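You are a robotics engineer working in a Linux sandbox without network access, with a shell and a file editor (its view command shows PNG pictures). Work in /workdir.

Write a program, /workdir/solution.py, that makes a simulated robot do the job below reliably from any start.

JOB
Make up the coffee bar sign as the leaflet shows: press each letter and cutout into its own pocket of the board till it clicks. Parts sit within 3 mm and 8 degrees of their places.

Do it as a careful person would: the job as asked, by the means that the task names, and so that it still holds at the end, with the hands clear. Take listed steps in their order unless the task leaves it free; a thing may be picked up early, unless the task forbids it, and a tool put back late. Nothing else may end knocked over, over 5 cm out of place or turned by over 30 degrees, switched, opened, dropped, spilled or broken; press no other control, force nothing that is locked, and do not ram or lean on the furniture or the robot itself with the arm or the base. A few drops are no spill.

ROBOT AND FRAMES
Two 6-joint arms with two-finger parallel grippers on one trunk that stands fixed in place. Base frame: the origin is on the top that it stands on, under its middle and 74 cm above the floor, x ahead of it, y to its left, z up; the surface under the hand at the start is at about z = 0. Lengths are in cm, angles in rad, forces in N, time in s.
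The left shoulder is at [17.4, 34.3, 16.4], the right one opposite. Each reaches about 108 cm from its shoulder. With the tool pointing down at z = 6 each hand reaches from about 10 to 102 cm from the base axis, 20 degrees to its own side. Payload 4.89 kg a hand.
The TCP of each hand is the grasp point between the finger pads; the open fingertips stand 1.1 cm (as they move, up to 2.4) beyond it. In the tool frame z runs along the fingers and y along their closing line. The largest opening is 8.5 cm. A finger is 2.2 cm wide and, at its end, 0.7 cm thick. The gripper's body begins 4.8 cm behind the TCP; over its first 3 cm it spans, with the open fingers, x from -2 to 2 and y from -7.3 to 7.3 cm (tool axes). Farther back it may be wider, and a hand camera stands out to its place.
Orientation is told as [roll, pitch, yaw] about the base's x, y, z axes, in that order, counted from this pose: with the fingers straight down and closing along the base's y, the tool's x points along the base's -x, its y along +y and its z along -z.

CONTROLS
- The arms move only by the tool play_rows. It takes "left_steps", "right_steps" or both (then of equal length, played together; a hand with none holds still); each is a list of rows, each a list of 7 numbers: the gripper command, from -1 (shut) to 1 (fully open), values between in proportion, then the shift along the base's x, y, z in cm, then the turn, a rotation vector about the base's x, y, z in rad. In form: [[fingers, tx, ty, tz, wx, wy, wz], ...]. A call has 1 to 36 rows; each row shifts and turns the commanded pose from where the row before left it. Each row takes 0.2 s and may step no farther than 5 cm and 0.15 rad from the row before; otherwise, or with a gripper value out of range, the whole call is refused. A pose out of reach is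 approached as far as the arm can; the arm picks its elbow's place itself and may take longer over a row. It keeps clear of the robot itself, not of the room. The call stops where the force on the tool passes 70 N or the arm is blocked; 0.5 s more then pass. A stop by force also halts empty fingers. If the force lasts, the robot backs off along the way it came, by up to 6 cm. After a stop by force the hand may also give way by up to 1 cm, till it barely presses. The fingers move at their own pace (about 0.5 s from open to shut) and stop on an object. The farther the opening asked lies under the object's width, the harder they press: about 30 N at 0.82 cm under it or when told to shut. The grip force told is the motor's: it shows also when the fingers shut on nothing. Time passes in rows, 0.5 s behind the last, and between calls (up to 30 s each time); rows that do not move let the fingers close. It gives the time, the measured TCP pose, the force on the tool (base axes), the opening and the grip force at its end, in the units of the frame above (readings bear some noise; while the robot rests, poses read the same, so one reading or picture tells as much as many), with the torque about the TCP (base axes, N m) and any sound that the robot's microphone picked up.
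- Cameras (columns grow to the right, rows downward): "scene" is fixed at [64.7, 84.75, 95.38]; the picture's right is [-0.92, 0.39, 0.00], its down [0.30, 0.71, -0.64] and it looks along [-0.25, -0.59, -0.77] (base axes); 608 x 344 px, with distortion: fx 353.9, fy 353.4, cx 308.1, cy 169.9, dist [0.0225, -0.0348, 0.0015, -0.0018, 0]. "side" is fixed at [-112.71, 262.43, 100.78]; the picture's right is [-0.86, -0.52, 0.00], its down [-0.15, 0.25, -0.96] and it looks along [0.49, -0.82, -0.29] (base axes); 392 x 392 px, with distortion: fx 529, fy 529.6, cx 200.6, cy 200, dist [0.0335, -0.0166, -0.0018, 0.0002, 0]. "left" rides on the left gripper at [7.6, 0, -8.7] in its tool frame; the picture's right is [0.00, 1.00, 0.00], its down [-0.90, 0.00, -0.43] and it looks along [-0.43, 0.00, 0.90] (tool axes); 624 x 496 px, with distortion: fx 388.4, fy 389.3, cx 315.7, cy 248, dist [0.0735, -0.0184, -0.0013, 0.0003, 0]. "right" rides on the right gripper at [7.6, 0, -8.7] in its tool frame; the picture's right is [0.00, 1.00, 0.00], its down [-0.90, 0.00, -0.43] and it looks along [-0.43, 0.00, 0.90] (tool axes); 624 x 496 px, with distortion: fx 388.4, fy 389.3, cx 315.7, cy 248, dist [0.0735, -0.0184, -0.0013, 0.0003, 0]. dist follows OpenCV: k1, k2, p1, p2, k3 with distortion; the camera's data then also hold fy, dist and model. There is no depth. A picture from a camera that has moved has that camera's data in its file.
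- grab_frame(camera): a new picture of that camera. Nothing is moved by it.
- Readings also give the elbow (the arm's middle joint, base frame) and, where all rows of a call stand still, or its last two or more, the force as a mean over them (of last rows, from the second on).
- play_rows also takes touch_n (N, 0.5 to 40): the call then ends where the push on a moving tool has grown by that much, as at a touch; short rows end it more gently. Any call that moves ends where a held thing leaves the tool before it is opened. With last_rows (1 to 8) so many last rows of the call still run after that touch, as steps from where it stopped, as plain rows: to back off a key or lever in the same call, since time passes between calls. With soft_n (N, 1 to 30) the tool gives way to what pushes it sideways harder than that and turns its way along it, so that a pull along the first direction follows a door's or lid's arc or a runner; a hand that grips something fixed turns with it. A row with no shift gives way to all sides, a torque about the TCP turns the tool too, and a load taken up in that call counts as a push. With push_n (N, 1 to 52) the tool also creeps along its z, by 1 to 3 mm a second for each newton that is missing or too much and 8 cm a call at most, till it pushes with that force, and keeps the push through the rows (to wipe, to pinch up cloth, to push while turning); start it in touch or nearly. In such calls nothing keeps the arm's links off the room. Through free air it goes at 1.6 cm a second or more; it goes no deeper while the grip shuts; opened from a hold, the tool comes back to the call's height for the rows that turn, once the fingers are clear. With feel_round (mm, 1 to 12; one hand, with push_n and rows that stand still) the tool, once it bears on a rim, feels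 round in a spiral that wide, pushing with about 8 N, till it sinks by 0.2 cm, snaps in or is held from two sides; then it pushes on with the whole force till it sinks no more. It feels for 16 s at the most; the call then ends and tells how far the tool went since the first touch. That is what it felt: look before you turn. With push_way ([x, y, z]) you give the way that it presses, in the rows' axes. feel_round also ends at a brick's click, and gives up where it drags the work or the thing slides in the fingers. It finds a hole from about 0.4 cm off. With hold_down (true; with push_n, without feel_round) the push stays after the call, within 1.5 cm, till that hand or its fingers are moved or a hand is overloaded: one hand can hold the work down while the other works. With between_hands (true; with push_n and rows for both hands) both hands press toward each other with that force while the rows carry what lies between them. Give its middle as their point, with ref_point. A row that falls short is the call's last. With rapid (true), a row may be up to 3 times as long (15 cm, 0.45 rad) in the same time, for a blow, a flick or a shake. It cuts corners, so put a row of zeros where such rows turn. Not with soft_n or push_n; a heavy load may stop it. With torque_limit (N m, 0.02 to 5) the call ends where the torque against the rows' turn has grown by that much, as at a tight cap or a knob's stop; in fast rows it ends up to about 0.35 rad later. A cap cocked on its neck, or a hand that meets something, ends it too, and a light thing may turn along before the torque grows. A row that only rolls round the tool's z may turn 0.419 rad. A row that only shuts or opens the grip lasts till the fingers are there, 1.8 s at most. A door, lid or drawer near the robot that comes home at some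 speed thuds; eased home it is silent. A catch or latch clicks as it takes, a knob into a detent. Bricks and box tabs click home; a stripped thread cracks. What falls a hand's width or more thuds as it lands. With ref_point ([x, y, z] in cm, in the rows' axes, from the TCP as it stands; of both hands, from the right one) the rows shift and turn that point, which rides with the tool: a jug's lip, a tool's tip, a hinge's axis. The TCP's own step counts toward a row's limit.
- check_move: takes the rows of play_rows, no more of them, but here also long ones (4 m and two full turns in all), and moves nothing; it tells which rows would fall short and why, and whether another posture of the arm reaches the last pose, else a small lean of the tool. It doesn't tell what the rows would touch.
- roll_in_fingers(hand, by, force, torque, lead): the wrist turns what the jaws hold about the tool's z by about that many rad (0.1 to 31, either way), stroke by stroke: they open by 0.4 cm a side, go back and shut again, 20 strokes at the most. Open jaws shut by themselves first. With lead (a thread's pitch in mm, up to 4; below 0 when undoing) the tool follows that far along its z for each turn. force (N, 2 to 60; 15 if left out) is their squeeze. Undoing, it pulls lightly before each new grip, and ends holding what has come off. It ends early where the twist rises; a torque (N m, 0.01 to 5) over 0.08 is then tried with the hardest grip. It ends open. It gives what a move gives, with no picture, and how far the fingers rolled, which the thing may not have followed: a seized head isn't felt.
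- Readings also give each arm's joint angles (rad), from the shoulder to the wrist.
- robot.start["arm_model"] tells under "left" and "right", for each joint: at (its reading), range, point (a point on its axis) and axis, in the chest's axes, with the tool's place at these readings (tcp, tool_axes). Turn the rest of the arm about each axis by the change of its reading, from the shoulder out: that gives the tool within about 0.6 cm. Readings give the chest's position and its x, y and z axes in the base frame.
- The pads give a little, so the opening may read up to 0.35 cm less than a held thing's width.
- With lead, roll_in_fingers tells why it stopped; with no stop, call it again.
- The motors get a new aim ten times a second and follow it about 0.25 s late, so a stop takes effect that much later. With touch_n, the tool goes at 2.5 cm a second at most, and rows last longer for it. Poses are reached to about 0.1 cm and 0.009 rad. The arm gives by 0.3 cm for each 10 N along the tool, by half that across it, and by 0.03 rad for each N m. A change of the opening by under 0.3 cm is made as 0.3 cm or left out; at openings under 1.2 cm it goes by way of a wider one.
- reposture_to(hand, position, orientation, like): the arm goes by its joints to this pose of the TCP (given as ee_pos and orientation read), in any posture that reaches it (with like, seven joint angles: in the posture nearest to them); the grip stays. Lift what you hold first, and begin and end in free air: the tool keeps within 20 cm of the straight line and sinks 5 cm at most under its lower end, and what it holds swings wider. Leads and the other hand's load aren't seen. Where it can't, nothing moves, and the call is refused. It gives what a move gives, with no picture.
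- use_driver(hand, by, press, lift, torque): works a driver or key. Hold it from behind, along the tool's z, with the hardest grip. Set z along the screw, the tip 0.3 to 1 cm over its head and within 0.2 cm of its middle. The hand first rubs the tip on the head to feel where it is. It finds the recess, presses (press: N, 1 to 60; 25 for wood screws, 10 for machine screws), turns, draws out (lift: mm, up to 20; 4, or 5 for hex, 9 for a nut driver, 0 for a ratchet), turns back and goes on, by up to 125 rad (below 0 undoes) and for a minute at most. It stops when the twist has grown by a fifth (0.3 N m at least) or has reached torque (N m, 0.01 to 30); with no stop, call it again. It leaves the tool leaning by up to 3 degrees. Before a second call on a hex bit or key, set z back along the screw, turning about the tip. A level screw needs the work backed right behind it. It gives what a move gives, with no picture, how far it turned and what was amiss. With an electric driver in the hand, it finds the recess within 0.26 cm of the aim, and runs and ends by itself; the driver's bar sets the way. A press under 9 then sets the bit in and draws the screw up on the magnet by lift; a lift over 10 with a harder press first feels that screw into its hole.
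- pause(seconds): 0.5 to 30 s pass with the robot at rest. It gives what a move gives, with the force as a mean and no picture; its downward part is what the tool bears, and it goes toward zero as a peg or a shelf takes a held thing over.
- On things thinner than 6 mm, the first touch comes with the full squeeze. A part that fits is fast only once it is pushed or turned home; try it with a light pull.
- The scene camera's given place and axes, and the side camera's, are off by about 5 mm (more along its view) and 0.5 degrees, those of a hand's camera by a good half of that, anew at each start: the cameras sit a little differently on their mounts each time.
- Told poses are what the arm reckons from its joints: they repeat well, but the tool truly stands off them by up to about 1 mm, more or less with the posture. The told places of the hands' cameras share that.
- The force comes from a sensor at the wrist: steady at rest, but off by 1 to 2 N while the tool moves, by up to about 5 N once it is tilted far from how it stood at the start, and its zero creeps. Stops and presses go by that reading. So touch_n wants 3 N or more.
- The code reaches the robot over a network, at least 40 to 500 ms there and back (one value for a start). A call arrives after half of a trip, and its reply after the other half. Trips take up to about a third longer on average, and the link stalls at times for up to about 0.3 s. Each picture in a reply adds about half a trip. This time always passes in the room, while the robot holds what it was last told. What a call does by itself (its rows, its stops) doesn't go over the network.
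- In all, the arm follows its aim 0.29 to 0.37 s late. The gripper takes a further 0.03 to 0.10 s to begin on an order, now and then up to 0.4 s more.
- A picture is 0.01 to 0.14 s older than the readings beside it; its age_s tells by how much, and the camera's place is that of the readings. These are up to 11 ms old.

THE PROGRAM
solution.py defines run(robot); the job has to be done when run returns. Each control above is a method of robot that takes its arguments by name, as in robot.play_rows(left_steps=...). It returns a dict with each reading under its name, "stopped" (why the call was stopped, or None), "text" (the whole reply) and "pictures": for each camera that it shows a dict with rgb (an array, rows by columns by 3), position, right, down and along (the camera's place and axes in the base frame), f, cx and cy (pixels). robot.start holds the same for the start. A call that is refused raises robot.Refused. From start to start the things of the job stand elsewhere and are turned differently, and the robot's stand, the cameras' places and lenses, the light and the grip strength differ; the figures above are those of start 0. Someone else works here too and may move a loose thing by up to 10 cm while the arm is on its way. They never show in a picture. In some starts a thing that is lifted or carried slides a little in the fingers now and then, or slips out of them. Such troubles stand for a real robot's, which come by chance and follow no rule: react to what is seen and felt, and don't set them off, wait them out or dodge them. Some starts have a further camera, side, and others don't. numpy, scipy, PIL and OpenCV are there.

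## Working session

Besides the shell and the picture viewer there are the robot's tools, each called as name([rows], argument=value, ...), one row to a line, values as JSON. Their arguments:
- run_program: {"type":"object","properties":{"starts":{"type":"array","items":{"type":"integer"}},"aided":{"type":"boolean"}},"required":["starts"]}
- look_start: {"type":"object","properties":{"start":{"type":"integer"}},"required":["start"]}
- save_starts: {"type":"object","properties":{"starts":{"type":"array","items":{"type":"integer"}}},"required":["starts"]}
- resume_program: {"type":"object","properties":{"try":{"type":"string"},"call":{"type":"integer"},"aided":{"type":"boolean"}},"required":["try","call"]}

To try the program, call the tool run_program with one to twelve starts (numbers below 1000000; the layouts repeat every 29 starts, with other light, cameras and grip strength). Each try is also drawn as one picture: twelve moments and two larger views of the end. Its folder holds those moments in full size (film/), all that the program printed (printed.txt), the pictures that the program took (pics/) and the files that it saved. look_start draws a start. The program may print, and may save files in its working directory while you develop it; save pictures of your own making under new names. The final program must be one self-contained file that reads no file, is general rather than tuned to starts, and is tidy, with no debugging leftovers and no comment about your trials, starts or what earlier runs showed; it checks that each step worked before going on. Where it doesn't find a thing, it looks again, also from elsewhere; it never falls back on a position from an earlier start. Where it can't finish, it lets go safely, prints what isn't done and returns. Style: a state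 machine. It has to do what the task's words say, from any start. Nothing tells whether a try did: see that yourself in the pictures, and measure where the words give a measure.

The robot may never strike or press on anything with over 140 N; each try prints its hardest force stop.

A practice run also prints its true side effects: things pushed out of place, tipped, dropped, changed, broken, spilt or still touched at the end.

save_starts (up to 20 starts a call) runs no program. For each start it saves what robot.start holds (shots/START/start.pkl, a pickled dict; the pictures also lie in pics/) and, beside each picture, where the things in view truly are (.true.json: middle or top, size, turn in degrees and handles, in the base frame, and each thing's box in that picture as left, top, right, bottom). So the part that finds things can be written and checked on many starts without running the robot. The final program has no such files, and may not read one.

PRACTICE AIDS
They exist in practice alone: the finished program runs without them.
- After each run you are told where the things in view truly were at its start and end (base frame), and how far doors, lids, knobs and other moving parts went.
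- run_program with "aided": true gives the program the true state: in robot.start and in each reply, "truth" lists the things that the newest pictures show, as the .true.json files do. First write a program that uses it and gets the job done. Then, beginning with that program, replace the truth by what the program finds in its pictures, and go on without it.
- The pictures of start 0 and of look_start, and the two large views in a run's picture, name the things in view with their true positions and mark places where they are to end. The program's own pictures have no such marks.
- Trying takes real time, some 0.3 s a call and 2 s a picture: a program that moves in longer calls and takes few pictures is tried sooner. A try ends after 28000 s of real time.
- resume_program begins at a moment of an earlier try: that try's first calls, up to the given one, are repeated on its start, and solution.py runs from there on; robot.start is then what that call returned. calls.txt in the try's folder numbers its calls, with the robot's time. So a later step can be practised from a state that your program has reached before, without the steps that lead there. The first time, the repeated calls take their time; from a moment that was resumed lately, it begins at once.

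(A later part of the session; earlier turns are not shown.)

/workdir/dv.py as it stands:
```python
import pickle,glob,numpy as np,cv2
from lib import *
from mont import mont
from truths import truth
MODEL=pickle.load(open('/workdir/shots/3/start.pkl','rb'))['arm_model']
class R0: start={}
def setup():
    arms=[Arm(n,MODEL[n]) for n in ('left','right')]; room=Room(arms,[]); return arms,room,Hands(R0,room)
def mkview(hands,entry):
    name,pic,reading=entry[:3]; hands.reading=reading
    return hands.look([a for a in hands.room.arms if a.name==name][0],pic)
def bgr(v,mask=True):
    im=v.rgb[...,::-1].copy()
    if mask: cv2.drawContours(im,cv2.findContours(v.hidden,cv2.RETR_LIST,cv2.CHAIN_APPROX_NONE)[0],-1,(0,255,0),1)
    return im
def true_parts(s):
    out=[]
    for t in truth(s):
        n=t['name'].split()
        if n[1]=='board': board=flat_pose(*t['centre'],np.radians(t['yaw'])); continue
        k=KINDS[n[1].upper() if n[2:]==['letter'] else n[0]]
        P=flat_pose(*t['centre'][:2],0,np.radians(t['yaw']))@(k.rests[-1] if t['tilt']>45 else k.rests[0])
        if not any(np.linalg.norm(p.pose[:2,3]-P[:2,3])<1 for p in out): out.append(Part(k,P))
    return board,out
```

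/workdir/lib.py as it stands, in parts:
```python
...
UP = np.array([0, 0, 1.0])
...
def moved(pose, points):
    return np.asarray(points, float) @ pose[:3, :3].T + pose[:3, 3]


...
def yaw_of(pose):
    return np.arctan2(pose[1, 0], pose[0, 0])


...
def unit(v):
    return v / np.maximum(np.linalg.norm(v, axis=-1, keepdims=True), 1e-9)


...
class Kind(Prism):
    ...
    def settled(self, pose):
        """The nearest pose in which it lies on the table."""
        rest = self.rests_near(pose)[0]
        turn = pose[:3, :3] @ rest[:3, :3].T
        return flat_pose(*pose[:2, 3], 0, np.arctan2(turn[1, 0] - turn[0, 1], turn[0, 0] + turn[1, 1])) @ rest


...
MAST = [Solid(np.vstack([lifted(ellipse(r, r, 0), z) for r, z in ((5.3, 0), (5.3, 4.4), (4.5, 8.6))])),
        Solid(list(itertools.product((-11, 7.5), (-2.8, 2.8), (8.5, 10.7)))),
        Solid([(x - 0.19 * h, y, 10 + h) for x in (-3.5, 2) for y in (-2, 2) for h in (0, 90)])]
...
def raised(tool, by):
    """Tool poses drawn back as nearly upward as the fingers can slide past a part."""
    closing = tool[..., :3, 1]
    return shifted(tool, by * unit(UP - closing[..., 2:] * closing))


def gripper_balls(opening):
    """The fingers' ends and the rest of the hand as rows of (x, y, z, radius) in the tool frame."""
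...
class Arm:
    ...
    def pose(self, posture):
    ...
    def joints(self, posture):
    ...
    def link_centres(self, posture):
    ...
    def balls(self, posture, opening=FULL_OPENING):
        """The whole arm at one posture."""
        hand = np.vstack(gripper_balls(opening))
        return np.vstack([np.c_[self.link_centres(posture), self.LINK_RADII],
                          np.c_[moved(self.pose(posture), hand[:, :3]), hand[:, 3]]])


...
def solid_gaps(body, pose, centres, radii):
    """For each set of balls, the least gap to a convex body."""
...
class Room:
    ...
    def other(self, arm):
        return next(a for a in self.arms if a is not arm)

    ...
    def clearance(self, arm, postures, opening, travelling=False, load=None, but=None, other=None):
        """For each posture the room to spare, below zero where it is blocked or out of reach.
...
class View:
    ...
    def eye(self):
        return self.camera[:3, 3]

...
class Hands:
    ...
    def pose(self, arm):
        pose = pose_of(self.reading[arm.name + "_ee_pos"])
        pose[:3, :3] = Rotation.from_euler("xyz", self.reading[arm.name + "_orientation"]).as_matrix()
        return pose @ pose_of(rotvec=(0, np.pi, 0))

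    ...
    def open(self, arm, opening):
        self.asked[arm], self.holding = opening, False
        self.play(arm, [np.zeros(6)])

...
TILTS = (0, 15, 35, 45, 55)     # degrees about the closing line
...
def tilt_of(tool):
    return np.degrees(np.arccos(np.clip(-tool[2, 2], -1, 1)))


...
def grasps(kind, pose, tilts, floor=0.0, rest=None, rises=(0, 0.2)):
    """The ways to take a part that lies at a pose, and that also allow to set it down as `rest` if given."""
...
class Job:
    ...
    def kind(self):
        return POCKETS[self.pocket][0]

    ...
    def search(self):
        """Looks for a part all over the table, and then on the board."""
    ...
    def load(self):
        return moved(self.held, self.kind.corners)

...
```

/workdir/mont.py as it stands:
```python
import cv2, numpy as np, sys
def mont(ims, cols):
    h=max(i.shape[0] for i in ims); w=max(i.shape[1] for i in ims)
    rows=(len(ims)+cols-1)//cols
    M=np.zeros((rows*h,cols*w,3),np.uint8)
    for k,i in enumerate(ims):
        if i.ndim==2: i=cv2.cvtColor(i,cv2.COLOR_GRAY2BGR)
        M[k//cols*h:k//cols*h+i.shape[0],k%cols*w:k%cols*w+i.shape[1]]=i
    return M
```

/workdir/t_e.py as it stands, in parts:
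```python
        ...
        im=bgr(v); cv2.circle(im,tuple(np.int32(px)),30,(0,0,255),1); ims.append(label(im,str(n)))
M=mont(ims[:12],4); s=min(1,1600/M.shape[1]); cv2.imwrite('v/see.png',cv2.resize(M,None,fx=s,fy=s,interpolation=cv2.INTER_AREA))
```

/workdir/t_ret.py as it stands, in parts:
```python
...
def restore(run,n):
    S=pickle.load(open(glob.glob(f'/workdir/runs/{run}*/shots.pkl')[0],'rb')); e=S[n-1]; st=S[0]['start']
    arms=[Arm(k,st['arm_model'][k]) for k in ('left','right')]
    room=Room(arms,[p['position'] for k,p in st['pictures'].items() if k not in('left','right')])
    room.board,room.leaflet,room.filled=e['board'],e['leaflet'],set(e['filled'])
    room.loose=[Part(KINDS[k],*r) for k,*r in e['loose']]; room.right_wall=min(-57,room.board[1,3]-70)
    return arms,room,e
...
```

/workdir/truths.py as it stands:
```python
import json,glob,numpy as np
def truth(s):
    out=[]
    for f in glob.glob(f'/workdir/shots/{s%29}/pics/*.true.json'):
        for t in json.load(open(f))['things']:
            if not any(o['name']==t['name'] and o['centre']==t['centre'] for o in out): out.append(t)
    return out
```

```bash
cd /workdir && cat > t_self.py <<'E'
from dv import *
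import re,collections
np.set_printoptions(legacy='1.25',suppress=True)
D=pickle.load(open('runs/026_start195/probe.pkl','rb')); arms,room,hands=setup(); A={a.name:a for a in arms}
good=[];bad=[];why=collections.Counter()
for name,P,npre,t in D['res']:
    m=re.search(r"fall short: row ([\d, ]+)",t)
    if not m: good+=[(name,p) for p in P[npre:]]; why['ok']+=1; continue
    first=int(re.findall(r'\d+',m[1])[0])-1
    r=re.search(r'\(row \d+: ([^;]*)',t)[1]; why[r+(' pre' if first<npre else '')]+=1
    if first<npre: continue
    good+=[(name,p) for p in P[npre:first]]
    bad.append((name,P[first],r,P[first-1]))
def groups(name,p):
    arm=A[name]; oth=room.other(arm); B=arm.balls(p,5.0); O=oth.balls(D['now'][oth.name])
    G=lambda X,C:(np.linalg.norm(X[:,None,:3]-C[None,:,:3],axis=-1)-X[:,None,3]-C[None,:,3])
    def mn(X,C,oa,oc): d=G(X,C); i,j=np.unravel_index(d.argmin(),d.shape); return (round(d.min(),1),int(i+oa),int(j+oc))
    ms=[((moved(np.eye(4),B[3:,:3])@s.planes[:,:3].T+s.planes[:,3]).max(1)-B[3:,3]) for s in MAST]; ms=np.array(ms).T; i,j=np.unravel_index(ms.argmin(),ms.shape)
    return dict(own=mn(B[22:],B[:11],22,0),other=mn(B[3:],O,3,0),fore=mn(B[27:],B[14:22],27,14),mast=(round(ms.min(),1),int(i+3),int(j)))
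if __name__=='__main__':
    print(why,len(good),len(bad))
    rows=collections.defaultdict(list)
    for name,p,r,_ in bad:
        if 'body' not in r and 'other' not in r: continue
        g=groups(name,p); k=min(g,key=lambda k:g[k][0]); rows[(r[-12:],k,)+g[k][1:]].append(g[k][0])
    for k in sorted(rows,key=lambda k:(k[0],k[1],k[2])): 
        v=np.array(rows[k])
        if len(v)>2 or v.max()>2: print(k,len(v),np.percentile(v,[0,50,100]).round(1))
    print(np.vstack(gripper_balls(5.0)).round(1).tolist()[24:])
E
python t_self.py
```

```text
Counter({'ok': 698, "the arm would meet the robot's body": 483, 'the arm would meet the other arm': 219}) 27526 702
('he other arm', 'mast', 11, 2) 8 [0.1 0.7 0.9]
('he other arm', 'mast', 23, 2) 5 [-1.4 -0.2  0.2]
('he other arm', 'mast', 23, 1) 3 [-1.3 -1.1  0. ]
('he other arm', 'other', 23, 4) 7 [0.1 0.6 1.1]
('he other arm', 'other', 23, 5) 8 [-0.1  0.2  0.8]
('he other arm', 'other', 23, 6) 3 [-1.1 -0.8  0. ]
('he other arm', 'other', 24, 5) 4 [0.  0.2 0.6]
('he other arm', 'other', 24, 6) 3 [-1.4 -0.4  0.7]
('he other arm', 'other', 25, 6) 6 [-1.4 -0.2  0.3]
('he other arm', 'other', 25, 5) 6 [-0.7  0.4  1. ]
('he other arm', 'other', 25, 4) 3 [0.6 0.9 1.4]
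('he other arm', 'other', 26, 4) 10 [-0.7  0.2  0.9]
('he other arm', 'other', 52, 4) 6 [0.  0.6 1.2]
('he other arm', 'other', 53, 4) 18 [-0.1  0.6  1.6]
('he other arm', 'other', 53, 3) 3 [-1.   0.8  1. ]
('he other arm', 'other', 53, 2) 3 [0.3 0.7 0.7]
('he other arm', 'other', 54, 4) 3 [0.2 0.9 1.6]
('he other arm', 'other', 55, 4) 5 [0.5 0.5 1.4]
('he other arm', 'other', 56, 4) 13 [-0.4  0.5  1.3]
('he other arm', 'other', 56, 3) 3 [0.1 0.5 1.6]
('he other arm', 'other', 59, 4) 5 [0.1 0.3 0.9]
('he other arm', 'other', 60, 4) 29 [-1.4  0.   1. ]
('he other arm', 'other', 62, 2) 4 [-0.2  0.2  1.1]
('he other arm', 'other', 62, 4) 12 [-1.8 -0.3  0.3]
('he other arm', 'other', 62, 3) 3 [-1.9 -1.7 -1.1]
('he other arm', 'other', 63, 4) 18 [-1.2 -0.2  1.5]
('he other arm', 'other', 63, 2) 3 [-1.2  0.2  0.3]
("robot's body", 'fore', 59, 20) 1 [3.8 3.8 3.8]
("robot's body", 'fore', 62, 21) 6 [0.1 1.  2.2]
("robot's body", 'mast', 10, 2) 35 [0.3 0.7 1.8]
("robot's body", 'mast', 11, 2) 20 [-0.2  0.6  2. ]
("robot's body", 'mast', 23, 2) 20 [-3.6 -2.8 -1. ]
("robot's body", 'mast', 24, 2) 5 [-2.8 -2.5 -1.9]
("robot's body", 'mast', 25, 2) 13 [-3.2 -2.2 -0.7]
("robot's body", 'mast', 26, 2) 4 [-3.  -2.5 -1.7]
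("robot's body", 'mast', 51, 0) 4 [-1.2 -0.6 -0.4]
("robot's body", 'mast', 52, 0) 7 [-1.9 -1.5  0. ]
("robot's body", 'mast', 53, 1) 4 [-3.3 -3.  -0.7]
("robot's body", 'mast', 53, 2) 5 [-2.5 -1.5 -0.8]
("robot's body", 'mast', 53, 0) 3 [-1.3 -1.3 -1. ]
("robot's body", 'mast', 55, 0) 4 [-1.7 -1.4 -0.9]
("robot's body", 'mast', 56, 1) 12 [-3.5 -2.4 -0.5]
("robot's body", 'mast', 56, 2) 4 [-1.5 -1.4 -1. ]
("robot's body", 'mast', 57, 1) 12 [-3.5 -2.6 -1. ]
("robot's body", 'mast', 58, 1) 6 [-3.7 -1.8 -0.8]
("robot's body", 'mast', 59, 1) 4 [-4.  -3.  -2.4]
("robot's body", 'mast', 62, 1) 4 [-3.2 -2.9 -2.5]
("robot's body", 'mast', 62, 2) 4 [-2.5 -2.1 -1.6]
("robot's body", 'other', 27, 0) 5 [1.7 3.3 3.8]
("robot's body", 'other', 31, 0) 1 [3.1 3.1 3.1]
("robot's body", 'other', 33, 0) 5 [1.1 2.8 2.8]
("robot's body", 'other', 39, 0) 7 [1.6 2.8 4.1]
("robot's body", 'other', 45, 1) 1 [2.2 2.2 2.2]
("robot's body", 'other', 45, 0) 1 [2.7 2.7 2.7]
("robot's body", 'other', 52, 1) 3 [2.4 2.7 3. ]
("robot's body", 'other', 53, 3) 2 [-0.3  1.   2.3]
("robot's body", 'other', 53, 1) 1 [2.8 2.8 2.8]
("robot's body", 'other', 54, 0) 2 [2.4 2.5 2.6]
("robot's body", 'other', 54, 1) 1 [2.7 2.7 2.7]
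("robot's body", 'other', 55, 1) 4 [2.3 2.4 2.7]
("robot's body", 'other', 55, 0) 2 [2.9 3.  3. ]
("robot's body", 'other', 56, 1) 4 [2.  2.5 2.8]
("robot's body", 'own', 23, 5) 7 [1.4 1.6 2.1]
("robot's body", 'own', 23, 4) 4 [0.6 1.2 1.4]
("robot's body", 'own', 27, 0) 12 [1.6 2.7 3.6]
("robot's body", 'own', 27, 1) 5 [-0.3  1.4  3.5]
("robot's body", 'own', 31, 1) 2 [-0.6  1.1  2.8]
("robot's body", 'own', 31, 0) 10 [1.7 2.3 3.6]
("robot's body", 'own', 33, 0) 6 [1.8 2.6 3.1]
("robot's body", 'own', 39, 0) 9 [2.3 2.8 3.7]
("robot's body", 'own', 39, 1) 3 [-0.1  1.3  3.7]
("robot's body", 'own', 43, 0) 8 [1.9 3.  4. ]
("robot's body", 'own', 43, 1) 3 [2.2 2.3 2.4]
("robot's body", 'own', 43, 3) 1 [2.7 2.7 2.7]
("robot's body", 'own', 45, 0) 2 [2.3 2.8 3.2]
("robot's body", 'own', 45, 1) 2 [2.1 2.2 2.4]
("robot's body", 'own', 51, 4) 6 [0.9 1.6 2. ]
("robot's body", 'own', 52, 4) 8 [1.1 1.4 1.6]
("robot's body", 'own', 52, 3) 3 [0.8 1.4 2.5]
("robot's body", 'own', 53, 4) 11 [0.7 1.4 1.6]
("robot's body", 'own', 53, 3) 4 [-0.2  0.7  1.7]
("robot's body", 'own', 54, 4) 3 [1.2 1.3 1.4]
("robot's body", 'own', 55, 3) 3 [0.7 1.4 2.9]
("robot's body", 'own', 55, 4) 7 [0.8 1.4 2.6]
("robot's body", 'own', 56, 4) 10 [1.1 1.3 1.6]
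("robot's body", 'own', 60, 3) 5 [0.9 1.4 2.1]
("robot's body", 'own', 60, 4) 6 [0.2 0.4 1.2]
("robot's body", 'own', 62, 4) 22 [-0.6  0.2  1.8]
("robot's body", 'own', 62, 3) 11 [-0.9  1.4  3. ]
("robot's body", 'own', 63, 4) 19 [-0.5  0.3  2.1]
("robot's body", 'own', 63, 3) 17 [-1.6  0.3  2.8]
[[0.0, 3.9, -2.9, 1.9], [0.0, 4.5, -4.9, 2.3], [0.0, 4.8, -7.5, 2.4], [0.0, -3.9, -2.9, 1.9], [0.0, -4.5, -4.9, 2.3], [0.0, -4.8, -7.5, 2.4], [0.0, 0.0, -7.5, 3.9], [0.0, 0.0, -11.5, 4.4], [0.0, 0.0, -16.0, 4.6], [-4.2, 0.0, -10.2, 3.0], [4.8, 0.0, -11.5, 2.0], [8.0, -1.0, -10.0, 2.6], [8.0, 1.0, -10.0, 2.6]]
```

```bash
cd /workdir && cat > t_self2.py <<'E'
from t_self import *
import matplotlib
E
python -c "import matplotlib" 2>&1; cat > t_self2.py <<'E'
from t_self import *
# occupancy: points swept by the hand in good postures, round each foot
im=np.full((820,1640,3),255,np.uint8)
hand=np.vstack(gripper_balls(5.0))
def pts(name,p): 
    B=A[name].balls(p,5.0); return B[23:]
for k,arm in enumerate(arms):
    px=lambda x,y:(int(410+820*k-(y-arm.base[1])*20),int(410-(x-arm.base[0])*20))
    for name,p in good[::2]:
        B=pts(name,p); B=B[(B[:,2]-B[:,3]<8)&(np.hypot(*(B[:,:2]-arm.base[:2]).T)<22)]
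        for b in B: cv2.circle(im,px(*b[:2]),int(b[3]*20*np.sqrt(1-min(max(b[2]-8,0)/b[3],1)**2)),(190,255,190),-1)
    for name,p,r,_ in bad:
        if 'body' not in r: continue
        g=groups(name,p); kk=min(g,key=lambda k:g[k][0])
        if kk in('own','other') and g[kk][2] in(0,1):
            b=A[name].balls(p,5.0)[g[kk][1]]
            if np.hypot(*(b[:2]-arm.base[:2]))<22:
                q=b[:2]-b[3]*unit(b[:2]-arm.base[:2]); cv2.circle(im,px(*q),3,(0,0,255) if b[2]<7 else (255,0,0),-1); cv2.putText(im,f'{b[2]:.0f}',px(*q),0,.4,(0,0,0),1)
    for r in(7.7,10,12): cv2.circle(im,px(*arm.base[:2]),int(r*20),(0,0,0),1)
cv2.imwrite('v/see.png',im)
E
python t_self2.py
```

```text
Traceback (most recent call last):
  File "<string>", line 1, in <module>
    import matplotlib
ModuleNotFoundError: No module named 'matplotlib'
```

View /workdir/v/see.png

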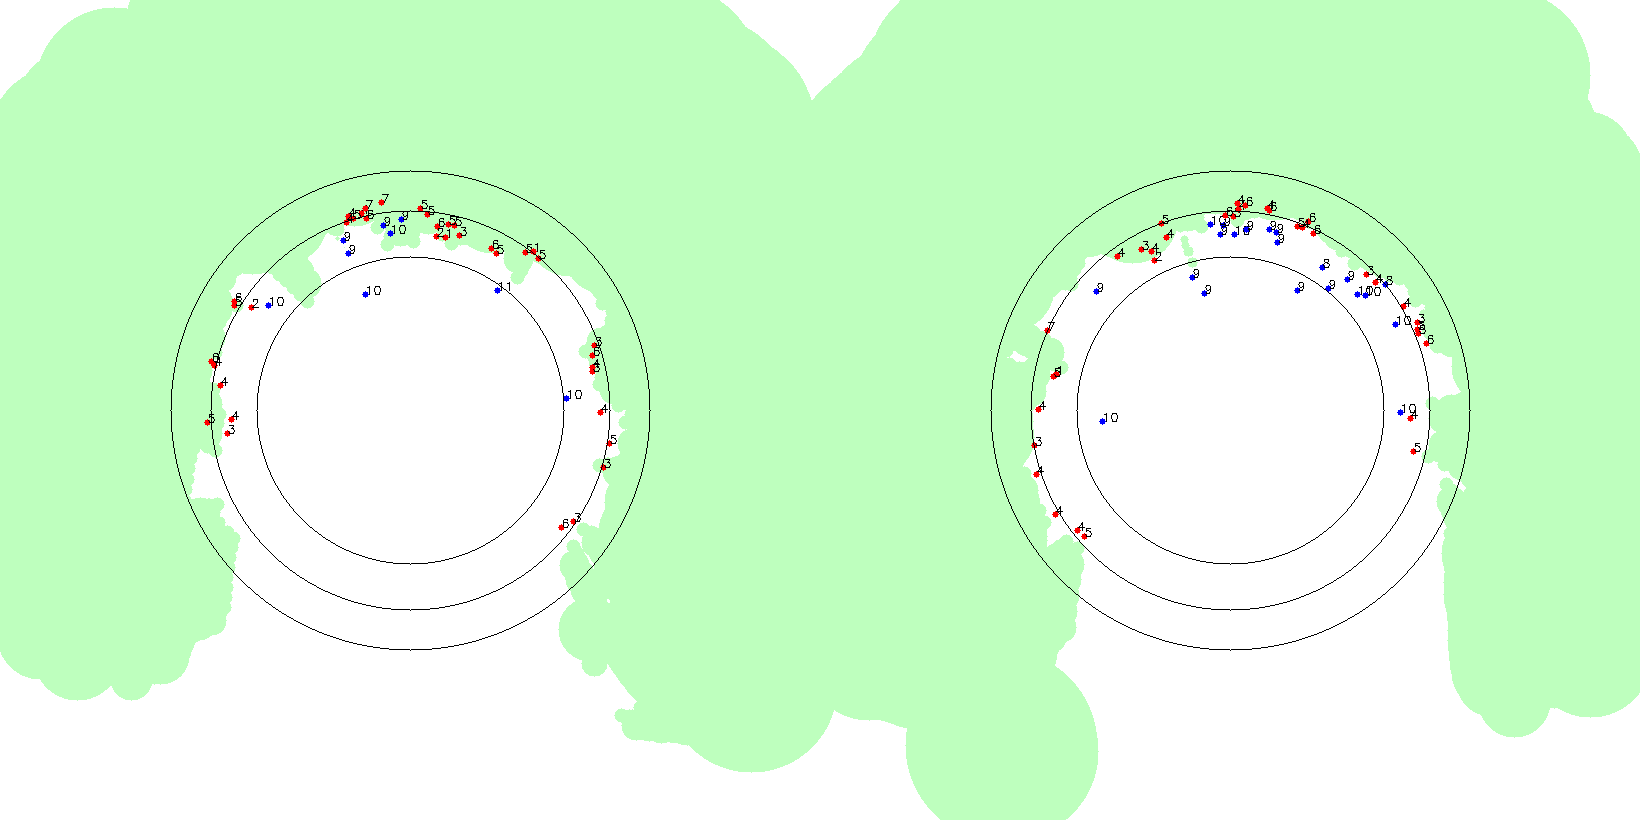

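```bash
cd /workdir && cat > t_near.py <<'E'
from dv import *
arms,room,hands=setup(); out=[]
for s in range(29):
    b,parts=true_parts(s)
    for p in parts:
        for c,n in [(arms[0].base,'L'),(arms[1].base,'R'),(np.zeros(3),'M')]:
            d=p.pose[:2,3]-c[:2]; r=np.linalg.norm(d); e=np.linalg.norm(moved(p.pose,p.kind.corners)[:,:2]-c[:2],axis=1).min()
            if r<(16 if n!='M' else 13): out.append((n=='M',round(r,1),round(e,1),s,p.kind.name,n,round(np.degrees(np.arctan2(d[1],d[0])))))
for o in sorted(out): print(*o[1:])
E
python t_near.py; for s in 0 29 58; do python -c "
import pickle;m=pickle.load(open('shots/$s/start.pkl','rb'))['arm_model'];print(m['left']['point'][0],m['right']['point'][0])"; done
```

```text
11.9 10.4 21 bean L -42
12.9 11.8 27 steam L -56
13.1 11.2 18 F L -81
13.2 10.9 0 C L 42
13.3 11.8 17 bean L -77
13.6 11.8 10 steam R -64
13.7 10.7 25 E L -48
13.8 11.3 28 C L 22
13.8 11.6 3 C L -71
13.9 11.5 12 O R 43
14.0 11.8 16 O R 54
14.0 12.6 26 steam R 58
14.2 11.2 7 E L -68
14.2 11.8 5 C L -40
14.5 13.6 20 steam R 41
14.7 12.0 8 B R -9
14.8 12.3 2 R R 64
14.8 12.4 17 O R 106
14.8 13.3 20 bean L -10
15.1 12.1 2 C L -10
15.1 12.7 6 E L -34
15.2 12.4 4 R R -5
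15.3 13.7 6 F R 4
15.3 14.1 28 F L -30
15.4 13.5 16 E L -13
15.6 13.9 14 steam L -71
15.7 12.4 4 cup L 25
15.7 13.0 11 F L 65
15.7 13.5 3 E L 7
15.7 14.4 13 F L -42
16.0 13.1 11 E L -14
10.8 8.2 16 F M 20
10.8 9.4 11 steam M -35
11.7 9.5 5 saucer M 4
12.5 11.2 15 steam M -6
[6.0, 42.0, 0.0] [6.0, -42.0, 0.0]
[6.0, 42.0, 0.0] [6.0, -42.0, 0.0]
[6.0, 42.0, 0.0] [6.0, -42.0, 0.0]
```

```bash
cd /workdir && cat > t_self3.py <<'E'
from t_self import *
room.right_wall=-200; import lib; lib.BACK_WALL=200
def spare(L):
    out=np.zeros(len(L))
    for n,a in A.items():
        i=[k for k,x in enumerate(L) if x[0]==n]; out[i]=room.clearance(a,np.array([L[k][1] for k in i]),5.0,True,other=D['now'][room.other(a).name])
    return out
okz=lambda x:A[x[0]].balls(x[1],5.0)[27:,2].min()>0.6
bad=[b for b in bad if okz(b)]; last=[(b[0],b[3]) for b in bad]
sb=spare(bad); print(len(bad),'false free',(sb>0).sum(),(sb>.5).sum(),(sb>1).sum())
rows=collections.defaultdict(list)
for b,s in zip(bad,sb):
    if s>0:
        g=groups(b[0],b[1]); k=min(g,key=lambda k:g[k][0]+(k=='mast')*1.2+(k=='fore')*1.9); rows[(k,g[k][2],g[k][1] if k=='mast' else '')].append(round(s,1))
for k,v in sorted(rows.items()): print(k,len(v),np.percentile(v,[50,90,100]).round(1))
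# foot sphere fit
def footgap(L,z0):
    B=np.array([A[x[0]].balls(x[1],5.0)[23:] for x in L]); return np.min([(np.linalg.norm(B[...,:3]-(a.base+z0*UP),axis=-1)-B[...,3]).min(1) for a in arms],0)
fb=[b for b in bad if 'body' in b[2] and (lambda g:g[min(g,key=lambda k:g[k][0])][2] in(0,1) and min(g,key=lambda k:g[k][0]) in('own','other'))(groups(b[0],b[1]))]
G=[g for g in good[::2] if okz(g)]
for z0 in (3,4,4.5,5,5.5,6,7):
    print(z0,len(fb),np.percentile(footgap(fb,z0),[5,25,50,75,95,100]).round(2),'good',np.sort(footgap(G,z0))[[0,5,20,50,100]].round(2))
def polegap(L):
    B=np.array([A[x[0]].balls(x[1],5.0)[5:14] for x in L]); return solid_gaps(MAST[2],np.eye(4),B[...,:3],B[0,:,3])
pb=[b for b in bad if (lambda g:min(g,key=lambda k:g[k][0])=='mast' and g['mast'][1]<14)(groups(b[0],b[1]))]
print(np.percentile(polegap(pb),[5,25,50,75,95,100]).round(2),np.sort(polegap(G))[[0,5,20,50,100,200]].round(2))
for b in pb[:14]: print(b[0],b[2][-9:],A[b[0]].joints(b[1])[:3].round(2),polegap([b]).round(1),A[b[0]].link_centres(b[1])[11].round(0))
E
python t_self3.py
```

```text
609 false free 118 67 30
('fore', 21, '') 1 [0.2 0.2 0.2]
('mast', 2, 10) 12 [0.2 0.4 0.4]
('mast', 2, 11) 1 [0.1 0.1 0.1]
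('other', 0, '') 14 [1.  1.9 2.2]
('other', 1, '') 17 [0.7 0.9 1.1]
('other', 2, '') 1 [0.1 0.1 0.1]
('other', 3, '') 1 [0.4 0.4 0.4]
('own', 0, '') 43 [0.9 1.6 2.1]
('own', 1, '') 11 [0.5 1.6 1.8]
('own', 3, '') 10 [0.8 1.  1.1]
('own', 4, '') 6 [0.2 0.4 0.7]
('own', 5, '') 1 [0.1 0.1 0.1]
3 97 [ 8.9   9.63 10.06 10.37 10.94 11.32] good [ 8.6   9.19  9.57  9.89 10.25]
4 97 [ 8.59  9.5   9.89 10.17 10.48 10.79] good [ 8.1   8.87  9.4   9.84 10.11]
4.5 97 [ 8.63  9.41  9.81 10.14 10.43 10.69] good [ 7.8   8.61  9.34  9.8  10.05]
5 97 [ 8.62  9.37  9.73 10.09 10.38 10.61] good [ 7.52  8.36  9.25  9.72 10.  ]
5.5 97 [ 8.48  9.33  9.7  10.1  10.35 10.57] good [7.26 8.14 9.14 9.64 9.94]
6 97 [ 8.28  9.32  9.65 10.12 10.38 10.67] good [7.02 7.95 8.94 9.54 9.86]
7 97 [ 7.95  9.26  9.8  10.24 10.57 10.95] good [6.63 7.64 8.6  9.3  9.67]
[-0.2   0.44  0.67  0.92  1.37  1.96] [-0.81  0.12  0.55  0.81  1.08  1.46]
right ot's body [1.2  1.28 0.33] [1.] [ 7.  1. 29.]
right ot's body [-0.73 -0.85  2.64] [0.9] [ -8. -10.  44.]
left ot's body [1.19 1.29 0.55] [1.1] [ 8. -1. 28.]
left ot's body [1.24 1.06 0.63] [0.5] [ 4.  2. 37.]
right ot's body [1.22 1.13 0.61] [0.4] [ 6. -1. 34.]
right ot's body [1.21 1.22 0.43] [0.8] [ 7.  0. 31.]
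left ot's body [1.2  1.26 0.59] [1.1] [ 7. -1. 29.]
left ot's body [1.22 0.98 0.88] [1.1] [ 4.  4. 40.]
left ot's body [1.23 1.09 0.69] [0.7] [ 5.  2. 36.]
right ot's body [1.2  1.26 0.41] [1.] [ 7.  1. 29.]
right other arm [1.22 0.8  1.64] [0.7] [ 3. -8. 46.]
left ot's body [1.22 1.13 0.62] [0.5] [ 6.  1. 35.]
left other arm [1.21 0.77 1.23] [0.8] [ 3.  9. 47.]
left ot's body [-1.25 -0.97  2.74] [-0.9] [ 9.  4. 40.]
```

```bash
cd /workdir && cat > t_b.py <<'E'
from t_ret import *
arms,room,e=restore('023_start195',83); part=[p for p in room.loose if p.kind.name=='bean'][0]; part.pose=part.kind.settled(part.pose); print(part.pose[:3,3],np.degrees(yaw_of(part.pose)))
for g in grasps(part.kind,part.pose,TILTS+(65,),rises=(0,)):
    t=part.pose@g.tool; out=[]
    if (t[:2,2]@(t[:2,3]-arms[0].base[:2]))>0.01: continue
    for op in (g.width+.8,g.width+1.8,8.5):
        B=np.vstack(gripper_balls(op)); out.append([round((np.linalg.norm(moved(raised(t,h),B[:,:3])-(6,42,5.5),axis=1)-B[:,3]).min(),1) for h in (0,1.5,3.5)])
    print(g.width,round(tilt_of(t)),np.array(out).tolist())
E
python t_b.py | sort -u
```

```text
2.5 0 [[7.4, 7.9, 8.8], [7.3, 7.8, 8.6], [7.0, 7.5, 8.0]]
2.5 15 [[8.9, 9.3, 9.5], [8.9, 9.1, 9.2], [8.6, 8.5, 8.6]]
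2.5 35 [[10.4, 10.0, 9.9], [10.1, 9.8, 9.7], [9.5, 9.2, 9.2]]
2.5 45 [[10.4, 10.1, 9.9], [10.2, 9.8, 9.6], [9.7, 9.3, 9.3]]
2.5 55 [[10.6, 10.2, 9.9], [10.3, 9.9, 9.7], [9.9, 9.6, 9.5]]
2.5 65 [[10.4, 10.0, 9.8], [10.2, 9.8, 9.6], [9.9, 9.6, 9.5]]
3.6 0 [[7.4, 7.9, 8.6], [7.4, 7.8, 8.5], [7.2, 7.5, 8.1]]
3.6 15 [[9.0, 9.1, 9.2], [8.8, 9.0, 9.0], [8.7, 8.6, 8.7]]
3.6 35 [[10.0, 9.7, 9.5], [9.8, 9.5, 9.3], [9.5, 9.1, 9.1]]
3.6 45 [[10.0, 9.7, 9.4], [9.9, 9.5, 9.2], [9.5, 9.2, 9.1]]
3.6 55 [[10.1, 9.7, 9.5], [9.9, 9.5, 9.3], [9.7, 9.4, 9.3]]
3.6 65 [[10.0, 9.6, 9.3], [9.8, 9.4, 9.2], [9.7, 9.4, 9.2]]
[14.90512885 34.13051666  0.95      ] 154.22488578131694
```

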